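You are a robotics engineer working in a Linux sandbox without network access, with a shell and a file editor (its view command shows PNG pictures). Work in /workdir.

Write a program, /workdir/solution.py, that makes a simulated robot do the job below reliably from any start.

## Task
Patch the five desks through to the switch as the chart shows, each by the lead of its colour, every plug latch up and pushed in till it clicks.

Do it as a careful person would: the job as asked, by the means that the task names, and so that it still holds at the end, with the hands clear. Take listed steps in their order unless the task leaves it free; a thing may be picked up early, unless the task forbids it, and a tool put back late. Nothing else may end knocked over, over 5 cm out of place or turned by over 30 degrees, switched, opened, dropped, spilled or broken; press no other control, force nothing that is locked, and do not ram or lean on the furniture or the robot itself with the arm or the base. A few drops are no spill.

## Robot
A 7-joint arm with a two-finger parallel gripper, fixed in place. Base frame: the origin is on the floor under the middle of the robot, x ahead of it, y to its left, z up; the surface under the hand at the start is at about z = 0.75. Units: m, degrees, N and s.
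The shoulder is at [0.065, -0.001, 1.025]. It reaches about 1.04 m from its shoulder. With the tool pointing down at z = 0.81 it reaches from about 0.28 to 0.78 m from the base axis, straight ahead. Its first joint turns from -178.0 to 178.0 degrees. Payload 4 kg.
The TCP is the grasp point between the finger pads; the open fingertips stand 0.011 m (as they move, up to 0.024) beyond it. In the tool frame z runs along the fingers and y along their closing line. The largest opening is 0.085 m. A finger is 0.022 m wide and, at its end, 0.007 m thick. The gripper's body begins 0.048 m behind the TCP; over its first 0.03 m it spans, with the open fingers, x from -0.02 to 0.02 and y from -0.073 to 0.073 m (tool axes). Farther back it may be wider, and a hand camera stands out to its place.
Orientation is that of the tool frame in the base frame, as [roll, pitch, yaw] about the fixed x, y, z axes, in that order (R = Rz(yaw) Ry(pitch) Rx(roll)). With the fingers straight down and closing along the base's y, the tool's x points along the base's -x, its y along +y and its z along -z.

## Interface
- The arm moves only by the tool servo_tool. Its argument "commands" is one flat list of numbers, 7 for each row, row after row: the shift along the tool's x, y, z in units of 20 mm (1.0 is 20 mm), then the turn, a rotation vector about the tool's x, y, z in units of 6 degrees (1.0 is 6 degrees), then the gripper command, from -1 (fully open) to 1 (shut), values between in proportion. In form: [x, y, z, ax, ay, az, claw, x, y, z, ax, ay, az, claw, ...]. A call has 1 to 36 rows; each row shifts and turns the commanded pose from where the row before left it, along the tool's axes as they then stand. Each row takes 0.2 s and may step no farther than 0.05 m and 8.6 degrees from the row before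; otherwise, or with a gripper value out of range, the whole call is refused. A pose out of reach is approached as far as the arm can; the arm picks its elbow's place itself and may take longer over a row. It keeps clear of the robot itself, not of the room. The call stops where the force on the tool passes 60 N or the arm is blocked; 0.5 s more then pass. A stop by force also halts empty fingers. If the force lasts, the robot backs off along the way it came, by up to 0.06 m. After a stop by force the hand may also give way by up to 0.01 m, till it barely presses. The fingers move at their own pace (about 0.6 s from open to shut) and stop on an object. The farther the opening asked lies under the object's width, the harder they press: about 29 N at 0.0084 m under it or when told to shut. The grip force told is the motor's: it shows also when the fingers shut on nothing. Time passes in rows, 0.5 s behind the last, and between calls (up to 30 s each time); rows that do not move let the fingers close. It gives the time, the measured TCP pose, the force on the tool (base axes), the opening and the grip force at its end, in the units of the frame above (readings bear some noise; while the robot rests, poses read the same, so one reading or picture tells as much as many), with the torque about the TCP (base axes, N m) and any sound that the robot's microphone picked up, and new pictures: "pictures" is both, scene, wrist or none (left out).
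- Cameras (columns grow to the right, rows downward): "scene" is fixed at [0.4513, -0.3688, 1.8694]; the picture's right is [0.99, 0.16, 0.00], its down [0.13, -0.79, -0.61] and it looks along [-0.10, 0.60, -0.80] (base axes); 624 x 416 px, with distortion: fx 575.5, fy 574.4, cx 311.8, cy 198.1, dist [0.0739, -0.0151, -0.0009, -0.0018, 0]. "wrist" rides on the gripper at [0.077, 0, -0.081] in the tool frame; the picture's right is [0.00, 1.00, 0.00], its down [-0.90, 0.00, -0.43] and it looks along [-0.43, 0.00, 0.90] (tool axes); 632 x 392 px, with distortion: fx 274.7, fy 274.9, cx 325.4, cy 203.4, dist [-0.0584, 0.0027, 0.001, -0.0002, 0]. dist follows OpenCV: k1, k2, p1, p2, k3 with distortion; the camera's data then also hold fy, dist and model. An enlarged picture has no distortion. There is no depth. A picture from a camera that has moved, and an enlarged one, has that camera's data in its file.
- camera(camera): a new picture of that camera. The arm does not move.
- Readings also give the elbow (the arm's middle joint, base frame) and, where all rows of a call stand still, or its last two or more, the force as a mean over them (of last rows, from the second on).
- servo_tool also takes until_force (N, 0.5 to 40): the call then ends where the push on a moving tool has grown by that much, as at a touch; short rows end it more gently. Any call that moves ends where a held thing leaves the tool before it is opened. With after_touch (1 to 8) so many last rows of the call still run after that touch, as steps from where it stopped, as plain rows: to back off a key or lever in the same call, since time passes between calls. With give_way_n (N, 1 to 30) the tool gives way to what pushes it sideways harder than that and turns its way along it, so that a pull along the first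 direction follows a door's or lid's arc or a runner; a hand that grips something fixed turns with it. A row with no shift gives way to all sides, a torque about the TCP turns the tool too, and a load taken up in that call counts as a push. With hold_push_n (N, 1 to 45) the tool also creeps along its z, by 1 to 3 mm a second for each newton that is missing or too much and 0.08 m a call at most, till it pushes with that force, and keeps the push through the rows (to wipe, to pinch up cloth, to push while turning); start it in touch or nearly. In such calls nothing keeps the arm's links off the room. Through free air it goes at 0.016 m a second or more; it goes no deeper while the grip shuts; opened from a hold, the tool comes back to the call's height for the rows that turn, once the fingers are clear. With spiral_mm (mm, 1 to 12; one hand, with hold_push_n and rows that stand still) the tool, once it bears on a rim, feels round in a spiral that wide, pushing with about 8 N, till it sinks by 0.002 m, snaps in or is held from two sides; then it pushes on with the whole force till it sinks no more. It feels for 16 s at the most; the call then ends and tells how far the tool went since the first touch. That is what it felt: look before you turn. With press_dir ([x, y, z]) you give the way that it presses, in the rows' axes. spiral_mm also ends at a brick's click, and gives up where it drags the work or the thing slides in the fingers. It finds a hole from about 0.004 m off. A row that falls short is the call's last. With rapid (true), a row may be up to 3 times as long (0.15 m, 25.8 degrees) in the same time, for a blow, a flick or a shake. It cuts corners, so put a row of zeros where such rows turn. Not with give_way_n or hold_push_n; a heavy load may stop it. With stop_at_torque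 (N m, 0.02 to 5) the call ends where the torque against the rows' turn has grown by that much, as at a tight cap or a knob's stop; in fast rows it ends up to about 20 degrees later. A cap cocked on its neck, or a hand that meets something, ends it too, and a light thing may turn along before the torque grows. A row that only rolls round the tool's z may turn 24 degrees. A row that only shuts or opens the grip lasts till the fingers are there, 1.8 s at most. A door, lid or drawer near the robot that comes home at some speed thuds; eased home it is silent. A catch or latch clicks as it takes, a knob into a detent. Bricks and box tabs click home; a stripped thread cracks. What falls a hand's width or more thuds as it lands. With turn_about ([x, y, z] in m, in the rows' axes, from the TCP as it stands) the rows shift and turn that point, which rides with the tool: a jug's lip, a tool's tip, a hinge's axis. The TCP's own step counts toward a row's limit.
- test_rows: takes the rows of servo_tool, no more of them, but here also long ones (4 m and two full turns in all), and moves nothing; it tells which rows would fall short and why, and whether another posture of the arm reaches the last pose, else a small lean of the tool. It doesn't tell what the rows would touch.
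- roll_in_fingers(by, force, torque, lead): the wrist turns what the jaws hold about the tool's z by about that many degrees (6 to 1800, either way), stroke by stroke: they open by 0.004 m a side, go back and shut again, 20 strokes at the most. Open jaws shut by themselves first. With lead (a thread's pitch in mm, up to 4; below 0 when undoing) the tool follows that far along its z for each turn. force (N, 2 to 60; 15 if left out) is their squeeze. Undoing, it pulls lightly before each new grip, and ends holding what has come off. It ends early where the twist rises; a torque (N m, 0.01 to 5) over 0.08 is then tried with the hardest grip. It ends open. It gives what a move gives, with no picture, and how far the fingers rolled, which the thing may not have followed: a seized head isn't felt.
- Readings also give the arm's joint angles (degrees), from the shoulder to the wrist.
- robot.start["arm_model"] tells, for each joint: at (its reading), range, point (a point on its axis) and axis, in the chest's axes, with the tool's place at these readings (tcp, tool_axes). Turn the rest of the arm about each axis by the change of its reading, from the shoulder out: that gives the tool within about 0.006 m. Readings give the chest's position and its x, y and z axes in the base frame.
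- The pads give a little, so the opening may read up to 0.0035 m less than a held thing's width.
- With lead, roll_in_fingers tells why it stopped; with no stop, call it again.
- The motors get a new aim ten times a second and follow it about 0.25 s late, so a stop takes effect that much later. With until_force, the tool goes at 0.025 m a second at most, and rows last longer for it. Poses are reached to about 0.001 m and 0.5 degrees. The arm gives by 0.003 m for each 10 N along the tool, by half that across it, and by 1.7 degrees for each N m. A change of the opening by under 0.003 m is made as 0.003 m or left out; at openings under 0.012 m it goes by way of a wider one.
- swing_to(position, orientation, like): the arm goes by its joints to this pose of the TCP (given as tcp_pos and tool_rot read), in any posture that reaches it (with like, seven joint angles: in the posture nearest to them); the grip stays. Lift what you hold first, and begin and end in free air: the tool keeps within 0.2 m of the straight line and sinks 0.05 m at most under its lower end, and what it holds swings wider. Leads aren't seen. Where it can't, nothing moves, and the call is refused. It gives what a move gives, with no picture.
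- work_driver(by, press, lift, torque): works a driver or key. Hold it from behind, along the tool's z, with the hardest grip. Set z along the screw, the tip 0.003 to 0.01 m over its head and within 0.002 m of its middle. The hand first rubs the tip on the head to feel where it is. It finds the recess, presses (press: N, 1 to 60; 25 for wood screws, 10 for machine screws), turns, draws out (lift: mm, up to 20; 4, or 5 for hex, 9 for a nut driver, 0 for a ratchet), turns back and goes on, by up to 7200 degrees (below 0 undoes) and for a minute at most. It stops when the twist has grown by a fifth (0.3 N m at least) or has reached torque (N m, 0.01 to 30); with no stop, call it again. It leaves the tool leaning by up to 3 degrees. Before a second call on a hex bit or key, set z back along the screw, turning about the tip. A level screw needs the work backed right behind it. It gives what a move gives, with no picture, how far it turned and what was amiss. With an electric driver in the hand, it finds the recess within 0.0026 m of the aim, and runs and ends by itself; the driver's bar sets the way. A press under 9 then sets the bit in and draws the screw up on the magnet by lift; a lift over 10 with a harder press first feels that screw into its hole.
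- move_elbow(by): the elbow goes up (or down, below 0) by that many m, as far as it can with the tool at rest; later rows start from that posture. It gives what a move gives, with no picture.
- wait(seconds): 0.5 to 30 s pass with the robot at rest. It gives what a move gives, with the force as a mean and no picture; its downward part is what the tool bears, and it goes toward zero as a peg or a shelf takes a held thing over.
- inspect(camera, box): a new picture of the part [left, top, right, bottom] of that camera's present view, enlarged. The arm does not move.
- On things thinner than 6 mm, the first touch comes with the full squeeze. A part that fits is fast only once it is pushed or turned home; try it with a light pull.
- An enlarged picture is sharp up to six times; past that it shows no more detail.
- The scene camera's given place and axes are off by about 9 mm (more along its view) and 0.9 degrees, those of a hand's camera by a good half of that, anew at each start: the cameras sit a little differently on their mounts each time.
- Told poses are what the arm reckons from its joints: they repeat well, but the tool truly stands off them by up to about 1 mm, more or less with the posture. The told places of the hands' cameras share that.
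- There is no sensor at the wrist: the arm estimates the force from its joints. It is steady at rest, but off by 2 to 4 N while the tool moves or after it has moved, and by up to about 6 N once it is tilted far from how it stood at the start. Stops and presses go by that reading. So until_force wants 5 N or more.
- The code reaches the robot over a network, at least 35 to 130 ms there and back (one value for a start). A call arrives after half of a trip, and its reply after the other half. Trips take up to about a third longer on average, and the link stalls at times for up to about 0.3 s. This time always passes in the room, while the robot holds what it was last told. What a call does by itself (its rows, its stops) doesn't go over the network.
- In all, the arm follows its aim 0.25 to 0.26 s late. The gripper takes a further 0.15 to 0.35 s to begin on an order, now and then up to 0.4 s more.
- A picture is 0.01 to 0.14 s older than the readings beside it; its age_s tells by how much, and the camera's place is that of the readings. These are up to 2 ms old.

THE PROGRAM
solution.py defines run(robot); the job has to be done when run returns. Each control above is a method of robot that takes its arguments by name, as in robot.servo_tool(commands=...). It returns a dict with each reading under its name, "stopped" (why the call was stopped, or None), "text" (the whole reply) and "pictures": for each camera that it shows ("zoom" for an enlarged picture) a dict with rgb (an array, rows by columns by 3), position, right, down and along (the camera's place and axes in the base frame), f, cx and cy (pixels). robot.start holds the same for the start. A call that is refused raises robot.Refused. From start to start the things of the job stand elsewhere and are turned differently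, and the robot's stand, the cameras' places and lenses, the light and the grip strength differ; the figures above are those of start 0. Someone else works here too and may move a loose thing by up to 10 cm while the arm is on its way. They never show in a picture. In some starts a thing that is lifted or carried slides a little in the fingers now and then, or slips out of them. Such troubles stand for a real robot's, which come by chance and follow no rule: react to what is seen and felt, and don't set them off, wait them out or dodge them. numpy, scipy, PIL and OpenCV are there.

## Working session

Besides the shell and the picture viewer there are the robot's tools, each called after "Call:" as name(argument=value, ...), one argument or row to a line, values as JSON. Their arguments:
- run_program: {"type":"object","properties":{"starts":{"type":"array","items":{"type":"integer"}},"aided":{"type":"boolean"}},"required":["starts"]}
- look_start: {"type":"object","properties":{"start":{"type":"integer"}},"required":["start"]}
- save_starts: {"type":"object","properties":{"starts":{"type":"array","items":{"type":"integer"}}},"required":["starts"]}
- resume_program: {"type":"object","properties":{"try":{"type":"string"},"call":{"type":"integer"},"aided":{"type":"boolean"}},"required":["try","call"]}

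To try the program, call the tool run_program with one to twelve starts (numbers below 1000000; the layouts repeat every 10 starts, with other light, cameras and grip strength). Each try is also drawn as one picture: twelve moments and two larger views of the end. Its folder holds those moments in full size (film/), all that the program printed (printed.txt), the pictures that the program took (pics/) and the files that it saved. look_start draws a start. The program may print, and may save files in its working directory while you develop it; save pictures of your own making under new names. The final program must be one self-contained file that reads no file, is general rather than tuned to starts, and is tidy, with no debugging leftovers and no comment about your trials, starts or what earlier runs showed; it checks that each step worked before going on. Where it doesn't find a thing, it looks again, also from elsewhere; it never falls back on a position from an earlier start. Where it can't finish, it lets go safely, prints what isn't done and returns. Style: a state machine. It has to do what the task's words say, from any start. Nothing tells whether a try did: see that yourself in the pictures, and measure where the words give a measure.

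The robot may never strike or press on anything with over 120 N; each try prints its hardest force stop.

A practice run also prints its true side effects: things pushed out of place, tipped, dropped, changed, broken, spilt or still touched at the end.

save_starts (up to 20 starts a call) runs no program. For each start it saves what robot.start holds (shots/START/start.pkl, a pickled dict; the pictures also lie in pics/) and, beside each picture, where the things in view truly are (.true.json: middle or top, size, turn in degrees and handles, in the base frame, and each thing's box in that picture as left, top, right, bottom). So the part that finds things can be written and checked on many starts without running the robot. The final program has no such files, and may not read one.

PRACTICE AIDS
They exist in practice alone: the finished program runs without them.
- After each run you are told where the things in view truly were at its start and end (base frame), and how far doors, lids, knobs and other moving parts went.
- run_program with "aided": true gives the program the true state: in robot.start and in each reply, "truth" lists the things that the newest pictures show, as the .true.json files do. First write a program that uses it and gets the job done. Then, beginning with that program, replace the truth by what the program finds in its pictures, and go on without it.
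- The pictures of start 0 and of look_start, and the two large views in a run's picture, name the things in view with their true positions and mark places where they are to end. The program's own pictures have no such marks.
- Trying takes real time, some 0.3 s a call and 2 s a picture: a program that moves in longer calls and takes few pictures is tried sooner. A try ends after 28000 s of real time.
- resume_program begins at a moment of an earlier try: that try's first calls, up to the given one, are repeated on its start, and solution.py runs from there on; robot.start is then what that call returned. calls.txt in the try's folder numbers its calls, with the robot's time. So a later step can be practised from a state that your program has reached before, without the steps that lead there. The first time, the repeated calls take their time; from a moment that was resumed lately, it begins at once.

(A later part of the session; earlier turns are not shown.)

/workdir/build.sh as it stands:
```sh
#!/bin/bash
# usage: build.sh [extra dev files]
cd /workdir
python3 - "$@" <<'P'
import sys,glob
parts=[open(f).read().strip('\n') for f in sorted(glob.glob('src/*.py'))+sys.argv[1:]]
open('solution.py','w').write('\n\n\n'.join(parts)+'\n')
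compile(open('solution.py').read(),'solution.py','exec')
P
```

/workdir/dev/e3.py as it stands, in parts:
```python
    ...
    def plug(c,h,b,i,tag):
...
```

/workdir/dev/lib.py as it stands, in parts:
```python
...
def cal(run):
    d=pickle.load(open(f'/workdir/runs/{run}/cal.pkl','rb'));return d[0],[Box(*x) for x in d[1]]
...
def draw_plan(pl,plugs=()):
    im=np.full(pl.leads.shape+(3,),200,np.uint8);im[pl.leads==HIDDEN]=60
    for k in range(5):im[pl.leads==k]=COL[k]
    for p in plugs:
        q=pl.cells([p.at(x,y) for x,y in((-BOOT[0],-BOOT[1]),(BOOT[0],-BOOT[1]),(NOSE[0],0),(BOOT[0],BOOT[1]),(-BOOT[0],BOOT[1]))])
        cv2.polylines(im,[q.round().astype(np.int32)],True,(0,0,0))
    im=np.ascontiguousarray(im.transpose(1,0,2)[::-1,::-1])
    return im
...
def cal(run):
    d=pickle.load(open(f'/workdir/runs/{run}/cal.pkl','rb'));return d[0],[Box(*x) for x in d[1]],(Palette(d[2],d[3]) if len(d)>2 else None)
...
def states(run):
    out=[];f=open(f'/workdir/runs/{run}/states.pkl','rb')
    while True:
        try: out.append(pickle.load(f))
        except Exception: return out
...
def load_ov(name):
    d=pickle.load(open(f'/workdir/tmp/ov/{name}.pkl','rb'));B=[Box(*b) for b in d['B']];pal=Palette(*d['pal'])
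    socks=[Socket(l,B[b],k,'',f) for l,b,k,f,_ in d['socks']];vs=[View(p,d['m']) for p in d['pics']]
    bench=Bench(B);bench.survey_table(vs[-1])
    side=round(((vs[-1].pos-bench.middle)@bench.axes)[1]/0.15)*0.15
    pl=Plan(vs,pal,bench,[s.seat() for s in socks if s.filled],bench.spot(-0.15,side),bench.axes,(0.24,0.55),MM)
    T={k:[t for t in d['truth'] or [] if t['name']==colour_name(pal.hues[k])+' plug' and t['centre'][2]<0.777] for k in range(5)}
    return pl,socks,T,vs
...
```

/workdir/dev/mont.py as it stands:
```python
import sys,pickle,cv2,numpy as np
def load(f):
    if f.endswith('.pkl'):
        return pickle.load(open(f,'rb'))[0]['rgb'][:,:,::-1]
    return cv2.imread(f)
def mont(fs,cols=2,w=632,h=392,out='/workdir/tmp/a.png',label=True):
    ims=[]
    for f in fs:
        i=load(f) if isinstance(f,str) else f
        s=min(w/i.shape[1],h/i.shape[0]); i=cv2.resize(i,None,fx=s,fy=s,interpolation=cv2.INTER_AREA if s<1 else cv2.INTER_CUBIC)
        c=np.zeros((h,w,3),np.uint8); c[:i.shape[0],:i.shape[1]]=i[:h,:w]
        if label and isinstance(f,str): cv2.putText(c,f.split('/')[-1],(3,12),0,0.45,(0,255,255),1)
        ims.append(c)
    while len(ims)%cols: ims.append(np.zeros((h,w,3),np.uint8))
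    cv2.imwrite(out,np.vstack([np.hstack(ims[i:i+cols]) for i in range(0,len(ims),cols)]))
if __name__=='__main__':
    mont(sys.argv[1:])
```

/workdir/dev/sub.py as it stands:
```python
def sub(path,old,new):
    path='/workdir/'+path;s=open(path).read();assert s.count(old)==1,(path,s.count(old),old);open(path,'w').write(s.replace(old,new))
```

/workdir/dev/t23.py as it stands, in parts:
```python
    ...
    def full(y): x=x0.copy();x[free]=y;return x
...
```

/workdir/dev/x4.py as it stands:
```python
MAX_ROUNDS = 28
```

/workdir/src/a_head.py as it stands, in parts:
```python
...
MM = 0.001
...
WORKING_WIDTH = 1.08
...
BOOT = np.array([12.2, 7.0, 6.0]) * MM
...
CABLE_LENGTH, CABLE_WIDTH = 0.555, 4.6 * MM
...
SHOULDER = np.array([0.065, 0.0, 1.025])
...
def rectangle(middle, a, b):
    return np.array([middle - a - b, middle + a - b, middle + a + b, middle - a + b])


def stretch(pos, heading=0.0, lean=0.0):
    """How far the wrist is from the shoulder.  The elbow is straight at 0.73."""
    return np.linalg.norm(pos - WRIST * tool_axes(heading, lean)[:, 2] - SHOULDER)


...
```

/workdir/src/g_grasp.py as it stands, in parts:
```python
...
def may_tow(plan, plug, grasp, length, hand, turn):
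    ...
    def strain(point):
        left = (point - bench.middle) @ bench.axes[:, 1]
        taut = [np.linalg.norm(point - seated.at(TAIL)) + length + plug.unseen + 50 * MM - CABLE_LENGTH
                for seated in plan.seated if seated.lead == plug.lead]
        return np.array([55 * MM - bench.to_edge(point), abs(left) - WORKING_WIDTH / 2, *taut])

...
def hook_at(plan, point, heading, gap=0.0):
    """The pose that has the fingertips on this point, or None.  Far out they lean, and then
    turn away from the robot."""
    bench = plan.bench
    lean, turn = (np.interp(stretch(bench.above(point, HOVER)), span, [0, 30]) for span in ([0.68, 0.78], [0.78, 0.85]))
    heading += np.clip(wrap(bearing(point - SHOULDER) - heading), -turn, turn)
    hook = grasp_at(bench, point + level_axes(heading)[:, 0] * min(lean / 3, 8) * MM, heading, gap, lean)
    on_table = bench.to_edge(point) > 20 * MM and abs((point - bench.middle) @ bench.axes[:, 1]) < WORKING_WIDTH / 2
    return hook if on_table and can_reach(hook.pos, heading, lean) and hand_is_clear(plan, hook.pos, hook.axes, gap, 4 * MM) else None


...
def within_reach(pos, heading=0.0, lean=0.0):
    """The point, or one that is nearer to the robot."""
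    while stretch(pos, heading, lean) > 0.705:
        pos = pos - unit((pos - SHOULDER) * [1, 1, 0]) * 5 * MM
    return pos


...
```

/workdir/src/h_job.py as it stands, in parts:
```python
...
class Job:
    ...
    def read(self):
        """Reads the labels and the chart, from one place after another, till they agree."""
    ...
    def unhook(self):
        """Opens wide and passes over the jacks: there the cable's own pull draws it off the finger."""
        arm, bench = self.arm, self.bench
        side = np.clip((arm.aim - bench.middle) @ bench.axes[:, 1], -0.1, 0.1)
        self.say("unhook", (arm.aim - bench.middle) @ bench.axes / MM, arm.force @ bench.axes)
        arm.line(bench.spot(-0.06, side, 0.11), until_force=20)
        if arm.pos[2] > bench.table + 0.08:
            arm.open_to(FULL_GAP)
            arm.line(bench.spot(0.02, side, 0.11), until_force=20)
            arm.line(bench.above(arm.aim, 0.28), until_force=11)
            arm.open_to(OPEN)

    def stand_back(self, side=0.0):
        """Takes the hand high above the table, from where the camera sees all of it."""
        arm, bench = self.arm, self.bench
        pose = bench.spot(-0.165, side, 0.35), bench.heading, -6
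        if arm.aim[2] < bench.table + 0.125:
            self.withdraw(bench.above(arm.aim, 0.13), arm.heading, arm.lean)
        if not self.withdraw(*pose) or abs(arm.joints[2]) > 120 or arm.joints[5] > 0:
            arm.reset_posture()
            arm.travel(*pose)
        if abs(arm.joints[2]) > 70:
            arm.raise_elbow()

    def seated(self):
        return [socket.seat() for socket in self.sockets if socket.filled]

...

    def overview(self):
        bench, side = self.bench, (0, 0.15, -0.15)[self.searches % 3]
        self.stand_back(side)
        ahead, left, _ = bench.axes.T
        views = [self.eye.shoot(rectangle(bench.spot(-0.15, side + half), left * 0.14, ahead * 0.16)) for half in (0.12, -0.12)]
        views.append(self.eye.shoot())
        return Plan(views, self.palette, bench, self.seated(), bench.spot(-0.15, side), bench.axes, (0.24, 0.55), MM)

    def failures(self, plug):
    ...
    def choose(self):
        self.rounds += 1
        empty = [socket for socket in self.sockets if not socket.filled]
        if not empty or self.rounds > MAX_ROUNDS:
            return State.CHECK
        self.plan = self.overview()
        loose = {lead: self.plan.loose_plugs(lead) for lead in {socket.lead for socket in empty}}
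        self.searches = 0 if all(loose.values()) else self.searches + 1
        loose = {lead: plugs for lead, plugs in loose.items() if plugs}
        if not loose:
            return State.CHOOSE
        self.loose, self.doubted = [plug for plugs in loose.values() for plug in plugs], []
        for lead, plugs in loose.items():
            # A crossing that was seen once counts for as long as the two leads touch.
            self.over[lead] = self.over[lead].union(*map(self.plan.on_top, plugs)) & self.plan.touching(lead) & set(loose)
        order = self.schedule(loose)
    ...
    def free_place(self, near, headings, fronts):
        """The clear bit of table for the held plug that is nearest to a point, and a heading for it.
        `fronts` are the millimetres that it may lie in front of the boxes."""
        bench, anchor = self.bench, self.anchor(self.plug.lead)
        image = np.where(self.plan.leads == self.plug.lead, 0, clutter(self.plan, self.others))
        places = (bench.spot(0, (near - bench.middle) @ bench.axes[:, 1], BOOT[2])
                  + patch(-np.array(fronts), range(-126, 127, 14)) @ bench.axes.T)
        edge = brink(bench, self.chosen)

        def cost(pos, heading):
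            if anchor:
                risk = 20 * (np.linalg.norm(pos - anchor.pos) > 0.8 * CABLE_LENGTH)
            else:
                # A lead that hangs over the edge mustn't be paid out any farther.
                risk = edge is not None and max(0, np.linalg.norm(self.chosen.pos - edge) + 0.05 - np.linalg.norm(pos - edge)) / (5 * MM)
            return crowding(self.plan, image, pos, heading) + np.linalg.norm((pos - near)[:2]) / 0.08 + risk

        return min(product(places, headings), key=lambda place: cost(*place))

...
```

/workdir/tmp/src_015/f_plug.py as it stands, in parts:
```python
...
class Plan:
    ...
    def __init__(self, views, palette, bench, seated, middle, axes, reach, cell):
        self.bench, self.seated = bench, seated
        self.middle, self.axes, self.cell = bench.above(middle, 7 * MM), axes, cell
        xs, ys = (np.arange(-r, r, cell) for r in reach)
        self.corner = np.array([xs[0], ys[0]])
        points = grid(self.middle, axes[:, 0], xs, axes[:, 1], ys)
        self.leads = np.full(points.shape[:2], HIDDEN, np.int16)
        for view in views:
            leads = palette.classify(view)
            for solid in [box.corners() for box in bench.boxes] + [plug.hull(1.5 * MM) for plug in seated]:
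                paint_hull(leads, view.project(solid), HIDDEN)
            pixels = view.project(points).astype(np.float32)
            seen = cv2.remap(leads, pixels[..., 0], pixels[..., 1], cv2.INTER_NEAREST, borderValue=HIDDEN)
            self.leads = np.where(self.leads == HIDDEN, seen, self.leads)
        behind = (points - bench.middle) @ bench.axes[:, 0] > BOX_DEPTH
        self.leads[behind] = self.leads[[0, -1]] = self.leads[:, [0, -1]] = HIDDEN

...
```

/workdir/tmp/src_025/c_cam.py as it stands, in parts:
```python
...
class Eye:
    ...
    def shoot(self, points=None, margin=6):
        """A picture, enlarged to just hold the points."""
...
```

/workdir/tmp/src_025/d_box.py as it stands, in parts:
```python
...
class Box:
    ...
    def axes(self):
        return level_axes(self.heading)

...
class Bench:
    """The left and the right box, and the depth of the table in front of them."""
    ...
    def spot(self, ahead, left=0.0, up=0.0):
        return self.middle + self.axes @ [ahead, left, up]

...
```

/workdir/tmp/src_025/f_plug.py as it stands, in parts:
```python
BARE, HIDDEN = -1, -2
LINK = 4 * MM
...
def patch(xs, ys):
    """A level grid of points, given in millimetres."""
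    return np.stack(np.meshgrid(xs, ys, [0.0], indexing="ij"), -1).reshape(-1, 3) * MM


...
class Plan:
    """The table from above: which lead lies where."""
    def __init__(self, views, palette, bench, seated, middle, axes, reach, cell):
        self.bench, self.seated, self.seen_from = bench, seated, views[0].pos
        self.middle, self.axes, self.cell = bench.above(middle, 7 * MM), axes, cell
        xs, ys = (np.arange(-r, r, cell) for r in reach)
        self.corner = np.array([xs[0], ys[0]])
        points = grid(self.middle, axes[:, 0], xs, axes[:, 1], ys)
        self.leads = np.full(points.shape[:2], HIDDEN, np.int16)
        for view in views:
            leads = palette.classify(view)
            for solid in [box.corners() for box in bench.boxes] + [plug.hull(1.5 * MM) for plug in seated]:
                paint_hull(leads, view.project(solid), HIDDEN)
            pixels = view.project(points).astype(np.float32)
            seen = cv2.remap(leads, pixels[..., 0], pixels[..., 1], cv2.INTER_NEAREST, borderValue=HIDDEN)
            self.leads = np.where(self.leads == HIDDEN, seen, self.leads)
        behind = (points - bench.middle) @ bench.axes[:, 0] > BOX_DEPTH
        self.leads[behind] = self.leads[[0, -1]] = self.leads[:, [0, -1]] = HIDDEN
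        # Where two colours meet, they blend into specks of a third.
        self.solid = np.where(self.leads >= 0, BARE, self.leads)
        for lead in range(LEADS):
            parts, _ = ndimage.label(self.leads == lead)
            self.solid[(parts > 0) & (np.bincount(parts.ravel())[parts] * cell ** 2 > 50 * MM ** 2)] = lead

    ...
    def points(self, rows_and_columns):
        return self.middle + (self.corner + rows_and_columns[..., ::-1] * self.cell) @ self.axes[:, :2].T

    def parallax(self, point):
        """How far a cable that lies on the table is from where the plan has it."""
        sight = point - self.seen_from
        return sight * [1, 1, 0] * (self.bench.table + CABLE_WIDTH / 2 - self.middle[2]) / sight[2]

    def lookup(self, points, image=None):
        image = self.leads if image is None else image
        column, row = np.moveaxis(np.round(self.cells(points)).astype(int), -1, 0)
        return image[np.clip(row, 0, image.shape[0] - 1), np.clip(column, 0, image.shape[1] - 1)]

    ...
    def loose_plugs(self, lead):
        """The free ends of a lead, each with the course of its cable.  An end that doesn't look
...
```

```bash
cd /workdir && cat dev/lib.py | head -60; cat > dev/t32.py <<'E'
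exec(open('/workdir/dev/lib.py').read())
for a in sys.argv[1:]:
    run,k=a.split(':');k=int(k)
    S=states(run);st=[s for s in S if s[0]==k and s[1]=='INSPECT'][0];l=st[2]['plug']['lead']
    pl,socks,T,vs=load_ov(f'{run}_{k:03d}');b=pl.bench
    ps=pl.loose_plugs(l)
    L=lambda p:'(%4.0f,%4.0f)'%tuple(((p-b.middle)@b.axes)[:2]/MM)
    print(a,l,[(L(p.pos),round(p.score,2),len(p.cable)*4,L(p.cable[-1])) for p in ps])
    c=max((p.cable for p in ps),key=len);print('   ',' '.join(L(q) for q in c[::12]))
E
./build.sh dev/hook.py dev/trace.py dev/x4.py; python3 dev/t32.py 025_start123:193 025_start123:278 025_start123:296 025_start126:258
```

```text
import glob,pickle,sys,time,json
sys.path.insert(0,'/workdir/dev')
from mont import mont
for f in sorted(glob.glob('/workdir/src/*.py')): exec(compile(open(f).read(),f,'exec'))
def log(run):
    out=[]
    for name in sorted(glob.glob(f'/workdir/runs/{run}/log*.pkl')):
        f=open(name,'rb')
        while True:
            try: out.append(pickle.load(f))
            except Exception: break
    return out
def pics(run):
    L=log(run);out=[];last=None
    for n,name,k,tag,rep in L:
        if 'tcp_pos' in rep:last=rep
        for c,p in (rep.get('pictures') or {}).items(): out.append(dict(n=n,tag=tag,pic=p,rep=last,truth=rep.get('truth')))
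    return out
def cal(run):
    d=pickle.load(open(f'/workdir/runs/{run}/cal.pkl','rb'));return d[0],[Box(*x) for x in d[1]]
def bgr(a): return np.clip(a,0,255).astype(np.uint8)[:,:,::-1].copy()
COL=[(0,200,230),(200,80,20),(30,30,200),(60,160,40),(0,120,255)]
def draw_plan(pl,plugs=()):
    im=np.full(pl.leads.shape+(3,),200,np.uint8);im[pl.leads==HIDDEN]=60
    for k in range(5):im[pl.leads==k]=COL[k]
    for p in plugs:
        q=pl.cells([p.at(x,y) for x,y in((-BOOT[0],-BOOT[1]),(BOOT[0],-BOOT[1]),(NOSE[0],0),(BOOT[0],BOOT[1]),(-BOOT[0],BOOT[1]))])
        cv2.polylines(im,[q.round().astype(np.int32)],True,(0,0,0))
    im=np.ascontiguousarray(im.transpose(1,0,2)[::-1,::-1])
    return im
def draw_plug(im,v,p,col=(0,255,255)):
    for s in BOOT_SHAPES+[block(np.zeros(3),np.eye(3),[BOOT[0],-NOSE[1],NOSE[2]],NOSE)]:
        h=cv2.convexHull(v.project(p.pos+s@p.axes.T).astype(np.float32))
        cv2.polylines(im,[(h*16).astype(np.int32)],True,col,1,cv2.LINE_AA,4)
    return im
def cal(run):
    d=pickle.load(open(f'/workdir/runs/{run}/cal.pkl','rb'));return d[0],[Box(*x) for x in d[1]],(Palette(d[2],d[3]) if len(d)>2 else None)
def tagged(im,t):
    im=im.copy();cv2.putText(im,str(t),(4,22),0,0.8,(0,0,0),4);cv2.putText(im,str(t),(4,22),0,0.8,(0,255,255),2);return im
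def states(run):
    out=[];f=open(f'/workdir/runs/{run}/states.pkl','rb')
    while True:
        try: out.append(pickle.load(f))
        except Exception: return out
def rot(rep): return Rotation.from_euler('xyz',rep['tool_rot'],degrees=True).as_matrix()
np.set_printoptions(precision=2,suppress=True,linewidth=200)
def load_ov(name):
    d=pickle.load(open(f'/workdir/tmp/ov/{name}.pkl','rb'));B=[Box(*b) for b in d['B']];pal=Palette(*d['pal'])
    socks=[Socket(l,B[b],k,'',f) for l,b,k,f,_ in d['socks']];vs=[View(p,d['m']) for p in d['pics']]
    bench=Bench(B);bench.survey_table(vs[-1])
    side=round(((vs[-1].pos-bench.middle)@bench.axes)[1]/0.15)*0.15
    pl=Plan(vs,pal,bench,[s.seat() for s in socks if s.filled],bench.spot(-0.15,side),bench.axes,(0.24,0.55),MM)
    T={k:[t for t in d['truth'] or [] if t['name']==colour_name(pal.hues[k])+' plug' and t['centre'][2]<0.777] for k in range(5)}
    return pl,socks,T,vs
def top(vs,B,half=0.45):
    mid=(B[0].foot+B[1].foot)/2;A=B[0].axes
    g=grid(mid+UP*0.007,-A[:,1],np.arange(-half,half,0.001),-A[:,0],np.arange(-0.04,0.36,0.001));im=np.zeros(g.shape,np.float32)
    for v in vs[::-1]:
        ok=v.shows(g);im[ok]=v.sample(g)[ok]
    return bgr(im*1.2),lambda p:np.stack([half*1e3-(np.asarray(p)-mid)@A[:,1]*1e3,40-(np.asarray(p)-mid)@A[:,0]*1e3],-1)
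025_start123:193 2 [('( -46, 300)', np.float32(0.9), 140, '(-109, 441)'), ('( -90, 300)', np.float32(0.89), 188, '(-197, 466)')]
    ( -91, 322) (-105, 367) (-135, 405) (-172, 435)
025_start123:278 3 [('(-168, 252)', np.float32(0.87), 144, '(-204, 408)'), ('(-182, 252)', np.float32(0.84), 136, '(-233, 397)')]
    (-176, 273) (-189, 319) (-204, 365)
025_start123:296 1 [('(-206,-266)', np.float32(0.89), 132, '(-206,-414)'), ('(-174,-248)', np.float32(0.88), 164, '(-162,-428)')]
    (-167,-269) (-161,-316) (-159,-364) (-162,-412)
025_start126:258 2 [('(-156, 276)', np.float32(0.9), 236, '(-276, 496)'), ('(-122, 306)', np.float32(0.89), 224, '(-230, 519)')]
    (-170, 293) (-196, 334) (-211, 379) (-236, 419) (-252, 464)
```

```bash
cd /workdir && cat >> dev/t32.py <<'E'
    im,_=top(vs,b.boxes,0.55);ims=globals().setdefault('IMS',[]);ims+=[cv2.resize(im,None,fx=0.7,fy=0.7),cv2.resize(draw_plan(pl),(770,280))]
cv2.imwrite('/workdir/tmp/a.png',np.vstack([np.hstack(IMS[i:i+2]) for i in range(0,len(IMS),2)]))
E
python3 dev/t32.py 025_start123:193 025_start123:278 025_start126:258 >/dev/null; cat src/c_cam.py
```

```text
class View:
    """An undistorted picture with its camera; `mount` corrects the camera's told place."""

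    def __init__(self, picture, mount):
        self.picture = picture
        self.rgb = np.asarray(picture["rgb"], np.float32)
        told = np.column_stack([picture["right"], picture["down"], picture["along"]])
        self.told = np.array(picture["position"], float), told
        self.f, self.centre = picture["f"], np.array([picture["cx"], picture["cy"]])
        self.remount(mount)

    def remount(self, mount):
        pos, axes = self.told
        self.pos, self.axes = pos + axes @ mount[:3], axes @ Rotation.from_rotvec(mount[3:]).as_matrix()

    def project(self, points):
        local = (np.asarray(points) - self.pos) @ self.axes
        return self.centre + self.f * local[..., :2] / np.maximum(local[..., 2:], 1e-3)

    def shows(self, points, margin=0):
        pixels = self.project(points)
        return ((pixels >= margin) & (pixels <= np.array(self.rgb.shape[1::-1]) - 1 - margin)).all(-1)

    def rays(self, pixels):
        flat = (np.asarray(pixels, float) - self.centre) / self.f
        return np.concatenate([flat, np.ones_like(flat[..., :1])], -1) @ self.axes.T

    def on_level(self, pixels, z):
        rays = self.rays(pixels)
        return self.pos + rays * (z - self.pos[2]) / np.minimum(rays[..., 2:], -1e-3)

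    def sample(self, points, image=None):
        """The picture's values at a grid of points; zero where they lie outside it."""
        pixels = self.project(points).astype(np.float32)
        return cv2.remap(self.rgb if image is None else image, pixels[..., 0], pixels[..., 1], cv2.INTER_LINEAR)


def grid(origin, across, xs, down, ys):
    return origin + np.asarray(xs)[None, :, None] * across + np.asarray(ys)[:, None, None] * down


class Eye:
    """The wrist camera."""

    def __init__(self, robot, arm):
        self.robot, self.arm = robot, arm
        self.mount = np.zeros(6)
        first = robot.start["pictures"]["wrist"]
        told = View(first, self.mount)
        self.offset, self.turn = arm.axes.T @ (told.pos - arm.pos), arm.axes.T @ told.axes
        self.f, self.centre, self.k1 = told.f, told.centre, first.get("dist", [0])[0]
        self.size = np.array(told.rgb.shape[1::-1])

    def shoot(self, points=None, margin=6):
        """A picture, enlarged to just hold the points."""
        corner, span = np.zeros(2), self.size
        if points is not None:
            pos, axes = self.arm.pos + self.arm.axes @ self.offset, self.arm.axes @ self.turn
            local = (np.reshape(points, (-1, 3)) - pos) @ axes - self.mount[:3]
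            local = local @ Rotation.from_rotvec(self.mount[3:]).as_matrix()
            flat = np.clip(local[:, :2] / np.maximum(local[:, 2:], 1e-3), -1.4, 1.4)
            pixels = self.centre + self.f * flat * (1 + self.k1 * (flat ** 2).sum(1, keepdims=True))
            low, high = pixels.min(0) - margin, pixels.max(0) + margin
            span = self.size * np.clip(((high - low) / self.size).max(), 1 / 6, 1)
            corner = np.clip((low + high - span) / 2, 0, self.size - span)
        reply = self.robot.inspect(camera="wrist", box=[int(v) for v in (*corner, *(corner + span))])
        return View(reply["pictures"]["zoom"], self.mount)

    def stance(self, point, heading, lean, distance, slant=15.0):
        """The hand's place, heading and lean that have the camera `distance` from the point, seeing
        it `slant` degrees ahead of the fingers' line."""
        sight = tool_axes(heading, lean + slant)[:, 2]
        return point - sight * distance - tool_axes(heading, lean) @ self.offset, heading, lean

    def face(self, *stance):
        self.arm.travel(*self.stance(*stance))
```

View /workdir/tmp/a.png

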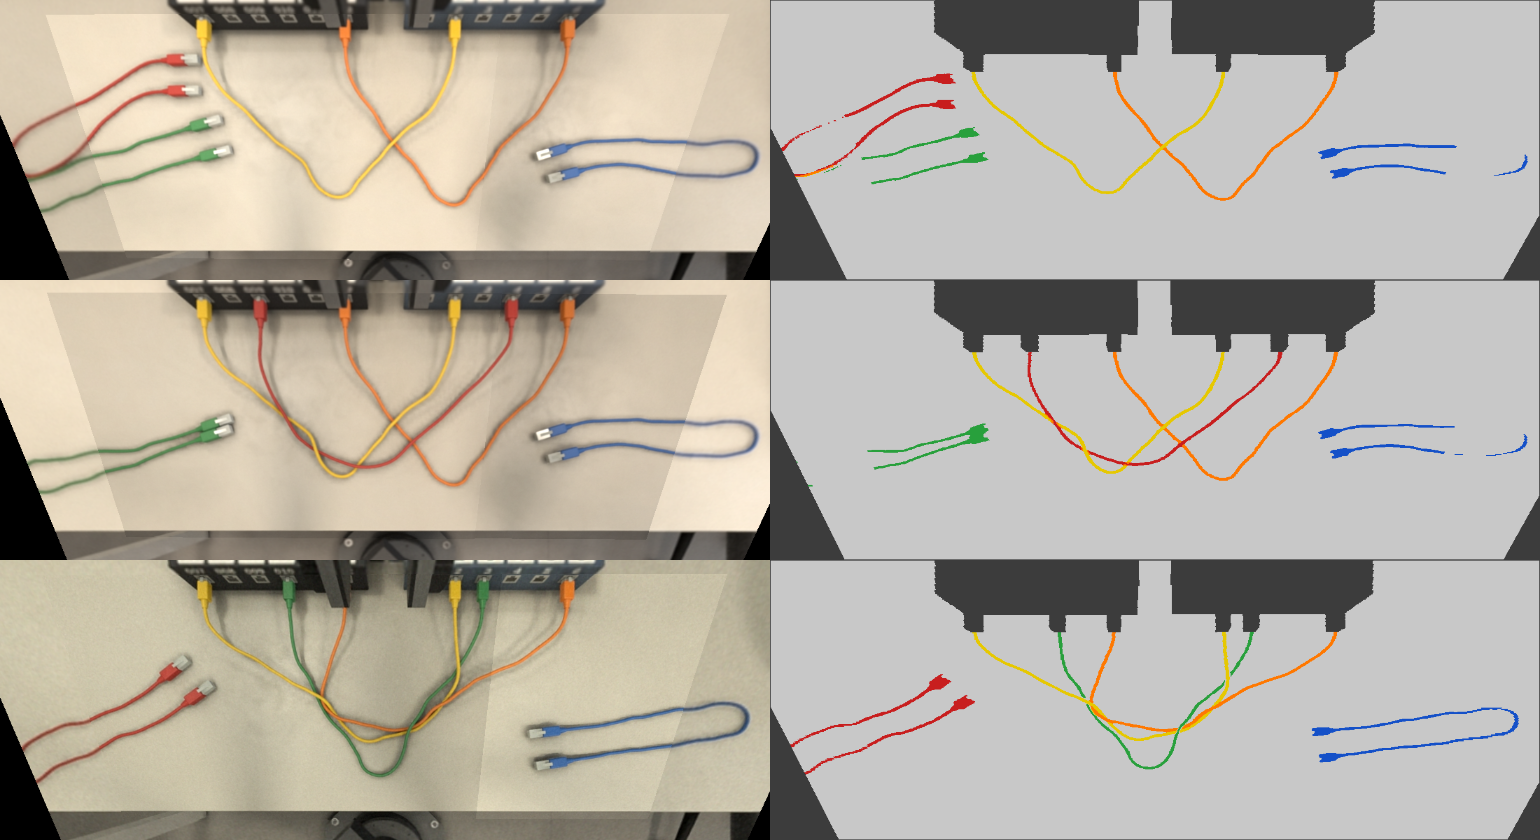

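```bash
cd /workdir && cat dev/mk.py dev/t17.py | head -50; sed -n '/^class Bench/,/^def /p' src/d_box.py; cat dev/trace.py | head -70
```

```text
# caches the overviews of runs (views, seated, truth) in tmp/ov/
exec(open('/workdir/dev/lib.py').read())
import os
os.makedirs('/workdir/tmp/ov',exist_ok=True)
for run in sys.argv[1:]:
    P=pics(run);m,B,pal=cal(run);S=states(run)
    for i,p in enumerate(P):
        if p['tag']=='CHOOSE' and p['pic']['f']<300:
            st=[s for s in S if s[0]<p['n']][-1]
            j=i
            while P[j-1]['tag']=='CHOOSE' and P[j-1]['pic']['f']>=300 and P[j-1]['n']>st[0]: j-=1
            pickle.dump(dict(pics=[q['pic'] for q in P[j:i+1]],m=m,B=[(b.foot,b.heading) for b in B],pal=(pal.white,pal.hues),socks=st[3],truth=p['truth']),open(f'/workdir/tmp/ov/{run}_{p["n"]:03d}.pkl','wb'))
# rectified overviews: RUN:k (k-th overview, negative from the end) ...
exec(open('/workdir/dev/lib.py').read())
ims=[]
for a in sys.argv[1:]:
    run,ks=a.split(':');P=pics(run);m,B,pal=cal(run)
    sel=[p for p in P if p['tag'] in('CHOOSE','RETIRE','CHECK','SORT') and p['pic']['f']<300]
    mid=(B[0].foot+B[1].foot)/2;A=B[0].axes
    g=grid(mid+UP*0.007,-A[:,1],np.arange(-0.66,0.66,0.0016),-A[:,0],np.arange(-0.05,0.40,0.0016))
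    r=np.linalg.norm((g-SHOULDER)[...,:2],axis=-1)
    for k in ks.split(','):
        p=sel[int(k)] if abs(int(k))<20 else min(sel,key=lambda p:abs(p['n']-int(k)));im=bgr(View(p['pic'],m).sample(g)*1.25);im[np.abs(r-0.705)<0.001]=(255,0,255)
        ims.append(tagged(im,f"{run[-2:]}:{p['n']}"))
mont(ims,2,825,282)
class Bench:
    """The left and the right box, and the depth of the table in front of them."""
    boxes: list
    depth: float = 0.3

    def __post_init__(self):
        self.middle = (self.boxes[0].foot + self.boxes[1].foot) / 2
        self.table, self.heading, self.axes = self.middle[2], self.boxes[0].heading, self.boxes[0].axes

    def spot(self, ahead, left=0.0, up=0.0):
        return self.middle + self.axes @ [ahead, left, up]

    def above(self, point, height):
        return np.append(point[:2], self.table + height)

    def room(self, point):
        return min(box.distance(point) for box in self.boxes)

    def to_edge(self, points):
        """How far the points lie inside the table's front edge."""
        return (points - self.middle) @ self.axes[:, 0] + self.depth

    def survey_table(self, view):
        """Notes where the table ends in front.  Returns its colour, which serves as the neutral one."""
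        fronts = np.arange(0.05, 0.45, 2 * MM)
        points = grid(self.middle, self.axes[:, 1], np.arange(-0.3, 0.3, 5 * MM), -self.axes[:, 0], fronts)
        colours = ndimage.median_filter(np.median(view.sample(points), 1), (9, 1))
        steps = np.abs(np.log((colours[3:] + 8) / (colours[:-3] + 8))).max(1)
        self.depth = fronts[np.argmax((steps > 0.2) & (fronts[:-3] > 0.2) | (fronts[:-3] > 0.43)) + 2]
        return np.median(colours[fronts < 0.25], 0)


def find_boxes(view):
np.set_printoptions(precision=4, suppress=True, linewidth=200)
def _fmt(x):
    if isinstance(x, Plug):
        r = Rotation.from_matrix(x.axes).as_euler('ZYX', degrees=True)
        return f'P{x.lead}({x.pos[0]:.4f},{x.pos[1]:.4f},{x.pos[2]:.4f} y{r[0]:.1f} p{r[1]:.1f} r{r[2]:.1f} s{x.score:.2f})'
    if isinstance(x, Grasp): return f'G(gap{x.gap*1e3:.0f} roll{np.degrees(np.arcsin(x.axes[2,1])):.0f} run{x.run_up*1e3:.0f})'
    if isinstance(x, tuple): return ' '.join(_fmt(y) for y in x)
    if isinstance(x, np.ndarray): return str(np.round(x, 1 if np.abs(x).max() > 0.9 else 4))
    if isinstance(x, (float, np.floating)): return f'{x:.4f}'
    return str(x).replace('\n', '')
class Dev(Job):
    def say(s, *w): note('   ', f'[{s.robot.n}]', *[_fmt(x) for x in w])
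    def recover(s, state, trouble):
        import traceback; note('    EXC', traceback.format_exc().strip().split('\n')[-1]); open('exc.txt', 'a').write(traceback.format_exc())
        return Job.recover(s, state, trouble)
    def step(s, state):
        s.robot.tag = state.name
        pickle.dump((s.robot.n, state.name, {k: (dict(v.__dict__) if isinstance(v, Plug) else v) for k, v in s.__dict__.items() if k in ('plug', 'held', 'jack')},
                     [(k.lead, s.boxes.index(k.box), k.index, k.filled, k is getattr(s, 'socket', None)) for k in s.sockets]), s.states); s.states.flush()
        new = Job.step(s, state)
        if state is State.PICK: note(f'[{s.robot.n}] t={s.robot.last["time_s"]:.0f}', new.name, s.socket.name, _fmt(s.plug))
        if state is State.READ and new is State.CHOOSE:
            pickle.dump((s.eye.mount, [(b.foot, b.heading) for b in s.boxes], s.palette.white, s.palette.hues, s.bench.depth), open('cal.pkl', 'wb'))
        if state in (State.INSPECT, State.ALIGN) and s.robot.truth:
            ref = s.plug if state is State.INSPECT else s.in_hand()
            c = [t for t in s.robot.truth if 'plug' in t['name'] and t['name'].split()[0] == colour_name(s.palette.hues[ref.lead])]
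            if c:
                t = min(c, key=lambda t: np.linalg.norm(t['centre'] - ref.pos))
                note('        truth-est', np.round((t['centre'] - ref.at(3.9e-3)) @ ref.axes * 1e3, 1), 'yaw', round(wrap(t['yaw'] + 90 - ref.heading), 1), 'tilt', t['tilt'], 'q', np.round(s.arm.joints).astype(int))
        if new.value != state.value + 1 and state not in (State.CHOOSE, State.PICK, State.TOW) and not (state is State.RELEASE and s.socket.filled) : note(f'    [{s.robot.n}] {state.name} -> {new.name}')
        return new
def run(robot):
    j = Dev(Spy(robot)); j.states = open('states.pkl', 'wb'); j.run(); note('time', j.robot.last['time_s'], 'calls', j.robot.n, 'rounds', j.rounds)
```

```bash
cd /workdir && cat > tmp/e.py <<'E'
exec(open('dev/sub.py').read())
sub('src/h_job.py','''    def overview(self):
        bench, side = self.bench, (0, 0.15, -0.15)[self.searches % 3]
        self.stand_back(side)
        ahead, left, _ = bench.axes.T
        views = [self.eye.shoot(rectangle(bench.spot(-0.15, side + half), left * 0.14, ahead * 0.16)) for half in (0.12, -0.12)]
        views.append(self.eye.shoot())
        return Plan(views, self.palette, bench, self.seated(), bench.spot(-0.15, side), bench.axes, (0.24, 0.55), MM)
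''','''    def overview(self, leads):
        """Maps the table and finds the loose plugs of these leads.  Where a cable runs out of sight,
        it looks from that side, too."""
        def picture(left):
            return self.eye.shoot(rectangle(bench.spot(-0.15, left), bench.axes[:, 1] * 0.14, bench.axes[:, 0] * 0.16))

        def find_plugs():
            self.plan = Plan(views, self.palette, bench, self.seated(), bench.spot(-0.15, side), bench.axes, (0.24, 0.62), MM)
            return {lead: self.plan.loose_plugs(lead) for lead in leads}

        bench, side = self.bench, (0, 0.15, -0.15)[self.searches % 3]
        self.stand_back(side)
        views = [picture(side + 0.12), picture(side - 0.12), self.eye.shoot()]
        loose = find_plugs()
        lost = [bench.aside(plug.cable[-1]) for plugs in loose.values() for plug in plugs if len(plug.cable) * LINK < 0.58 * CABLE_LENGTH]
        for flank in {np.sign(left) for left in lost if abs(left) > 0.36}:
            self.stand_back(flank * 0.24)
            views.insert(2, picture(flank * 0.47))
        return find_plugs() if len(views) > 3 else loose
''')
sub('src/h_job.py','''        self.plan = self.overview()
        loose = {lead: self.plan.loose_plugs(lead) for lead in {socket.lead for socket in empty}}
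''','''        loose = self.overview({socket.lead for socket in empty})
''')
sub('src/h_job.py','''pose = bench.spot(-0.165, side, 0.35), bench.heading, -6''','''pose = within_reach(bench.spot(-0.165, side, 0.35), bench.heading, -6), bench.heading, -6''')
sub('src/d_box.py','''    def room(self, point):''','''    def aside(self, point):
        """How far the point lies to the left of the middle."""
        return (point - self.middle) @ self.axes[:, 1]

    def room(self, point):''')
sub('src/h_job.py','np.clip((arm.aim - bench.middle) @ bench.axes[:, 1], -0.1, 0.1)','np.clip(bench.aside(arm.aim), -0.1, 0.1)')
sub('src/h_job.py','''        places = (bench.spot(0, (near - bench.middle) @ bench.axes[:, 1], BOOT[2])
                  + patch(''','''        places = (bench.spot(0, bench.aside(near), BOOT[2]) + patch(''')
sub('src/h_job.py','''        places = (bench.spot(0, bench.aside(near), BOOT[2]) + patch(-np.array(fronts), range(-126, 127, 14)) @ bench.axes.T)''','''        places = bench.spot(0, bench.aside(near), BOOT[2]) + patch(-np.array(fronts), range(-126, 127, 14)) @ bench.axes.T''')
sub('src/g_grasp.py','''        left = (point - bench.middle) @ bench.axes[:, 1]
''','')
sub('src/g_grasp.py','abs(left) - WORKING_WIDTH / 2, *taut','abs(bench.aside(point)) - WORKING_WIDTH / 2, *taut')
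sub('src/g_grasp.py','abs((point - bench.middle) @ bench.axes[:, 1]) < WORKING_WIDTH','abs(bench.aside(point)) < WORKING_WIDTH')
sub('src/f_plug.py','self.bench, self.seated, self.seen_from = bench, seated, views[0].pos','self.bench, self.seated = bench, seated')
sub('src/f_plug.py','''        self.leads = np.full(points.shape[:2], HIDDEN, np.int16)
''','''        self.leads, self.seen_from = np.full(points.shape[:2], HIDDEN, np.int16), np.zeros_like(points)
''')
sub('src/f_plug.py','''            self.leads = np.where(self.leads == HIDDEN, seen, self.leads)
''','''            unseen = self.leads == HIDDEN
            self.leads[unseen], self.seen_from[unseen] = seen[unseen], view.pos
''')
sub('src/f_plug.py','sight = point - self.seen_from','sight = point - self.lookup(point, self.seen_from)')
sub('dev/mk.py',"pics=[q['pic'] for q in P[j:i+1]]","pics=[q['pic'] for q in P[j:i]+[q for q in P[i+1:i+3] if q['tag']=='CHOOSE' and q['n']<=min([s[0] for s in S if s[0]>=p['n']]+[9999])]+[p]]")
sub('dev/mk.py',"""{run}_{p["n"]:03d}.pkl""","""{run}_{min([s[0] for s in S if s[0]>=p["n"]]+[9999]):03d}.pkl""")
sub('dev/lib.py','(0.24,0.55)','(0.24,0.62)')
E
python3 tmp/e.py; echo "MAX_ROUNDS = 32" > dev/x4.py; ./build.sh dev/hook.py dev/trace.py dev/x4.py; python3 dev/t31.py 025_start121 025_start122
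cat > tmp/q.py <<'E'
exec(open('/workdir/dev/lib.py').read())
for r in sorted(glob.glob('/workdir/runs/025*')):
    m,B,pal=cal(r.split('/')[-1]);b=Bench(B)
    print(r[-3:],[round(stretch(b.spot(-0.165,s,0.35),b.heading,-6),3) for s in (0,.15,-.15,.24,-.24)],round(b.aside(SHOULDER),3),round(b.heading))
E
python3 tmp/q.py
```

```text
121:160 0 n2 bend(-272,-412) drag 102 lean 0 cost 5.1 (-180,-280) -90
121:216 1 n1 bend(-155,-409) drag 74 lean 0 cost 0.4 (-165,-320) -90
121:273 4 n0 bend(-153, 483) drag 143 lean 17 cost 0.2 (-180,-340) -75
122:77 4 n4 bend(-338, 312) drag 105 NONE
122:324 0 n0 bend(-265,-451) drag 129 lean 0 cost 0.2 (-150, 340) 75
120 [np.float64(0.619), np.float64(0.644), np.float64(0.629), np.float64(0.675), np.float64(0.652)] -0.031 45
121 [np.float64(0.659), np.float64(0.683), np.float64(0.668), np.float64(0.712), np.float64(0.69)] -0.033 45
122 [np.float64(0.618), np.float64(0.631), np.float64(0.64), np.float64(0.656), np.float64(0.67)] 0.019 45
123 [np.float64(0.585), np.float64(0.623), np.float64(0.583), np.float64(0.662), np.float64(0.601)] -0.081 45
124 [np.float64(0.617), np.float64(0.63), np.float64(0.641), np.float64(0.654), np.float64(0.671)] 0.023 45
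125 [np.float64(0.608), np.float64(0.645), np.float64(0.606), np.float64(0.683), np.float64(0.623)] -0.081 0
126 [np.float64(0.58), np.float64(0.607), np.float64(0.591), np.float64(0.639), np.float64(0.616)] -0.031 45
127 [np.float64(0.643), np.float64(0.701), np.float64(0.618), np.float64(0.747), np.float64(0.62)] -0.181 45
128 [np.float64(0.623), np.float64(0.66), np.float64(0.621), np.float64(0.697), np.float64(0.637)] -0.083 45
129 [np.float64(0.608), np.float64(0.646), np.float64(0.606), np.float64(0.684), np.float64(0.622)] -0.084 0
130 [np.float64(0.619), np.float64(0.644), np.float64(0.629), np.float64(0.675), np.float64(0.652)] -0.031 45
132 [np.float64(0.618), np.float64(0.631), np.float64(0.641), np.float64(0.656), np.float64(0.67)] 0.021 45
```

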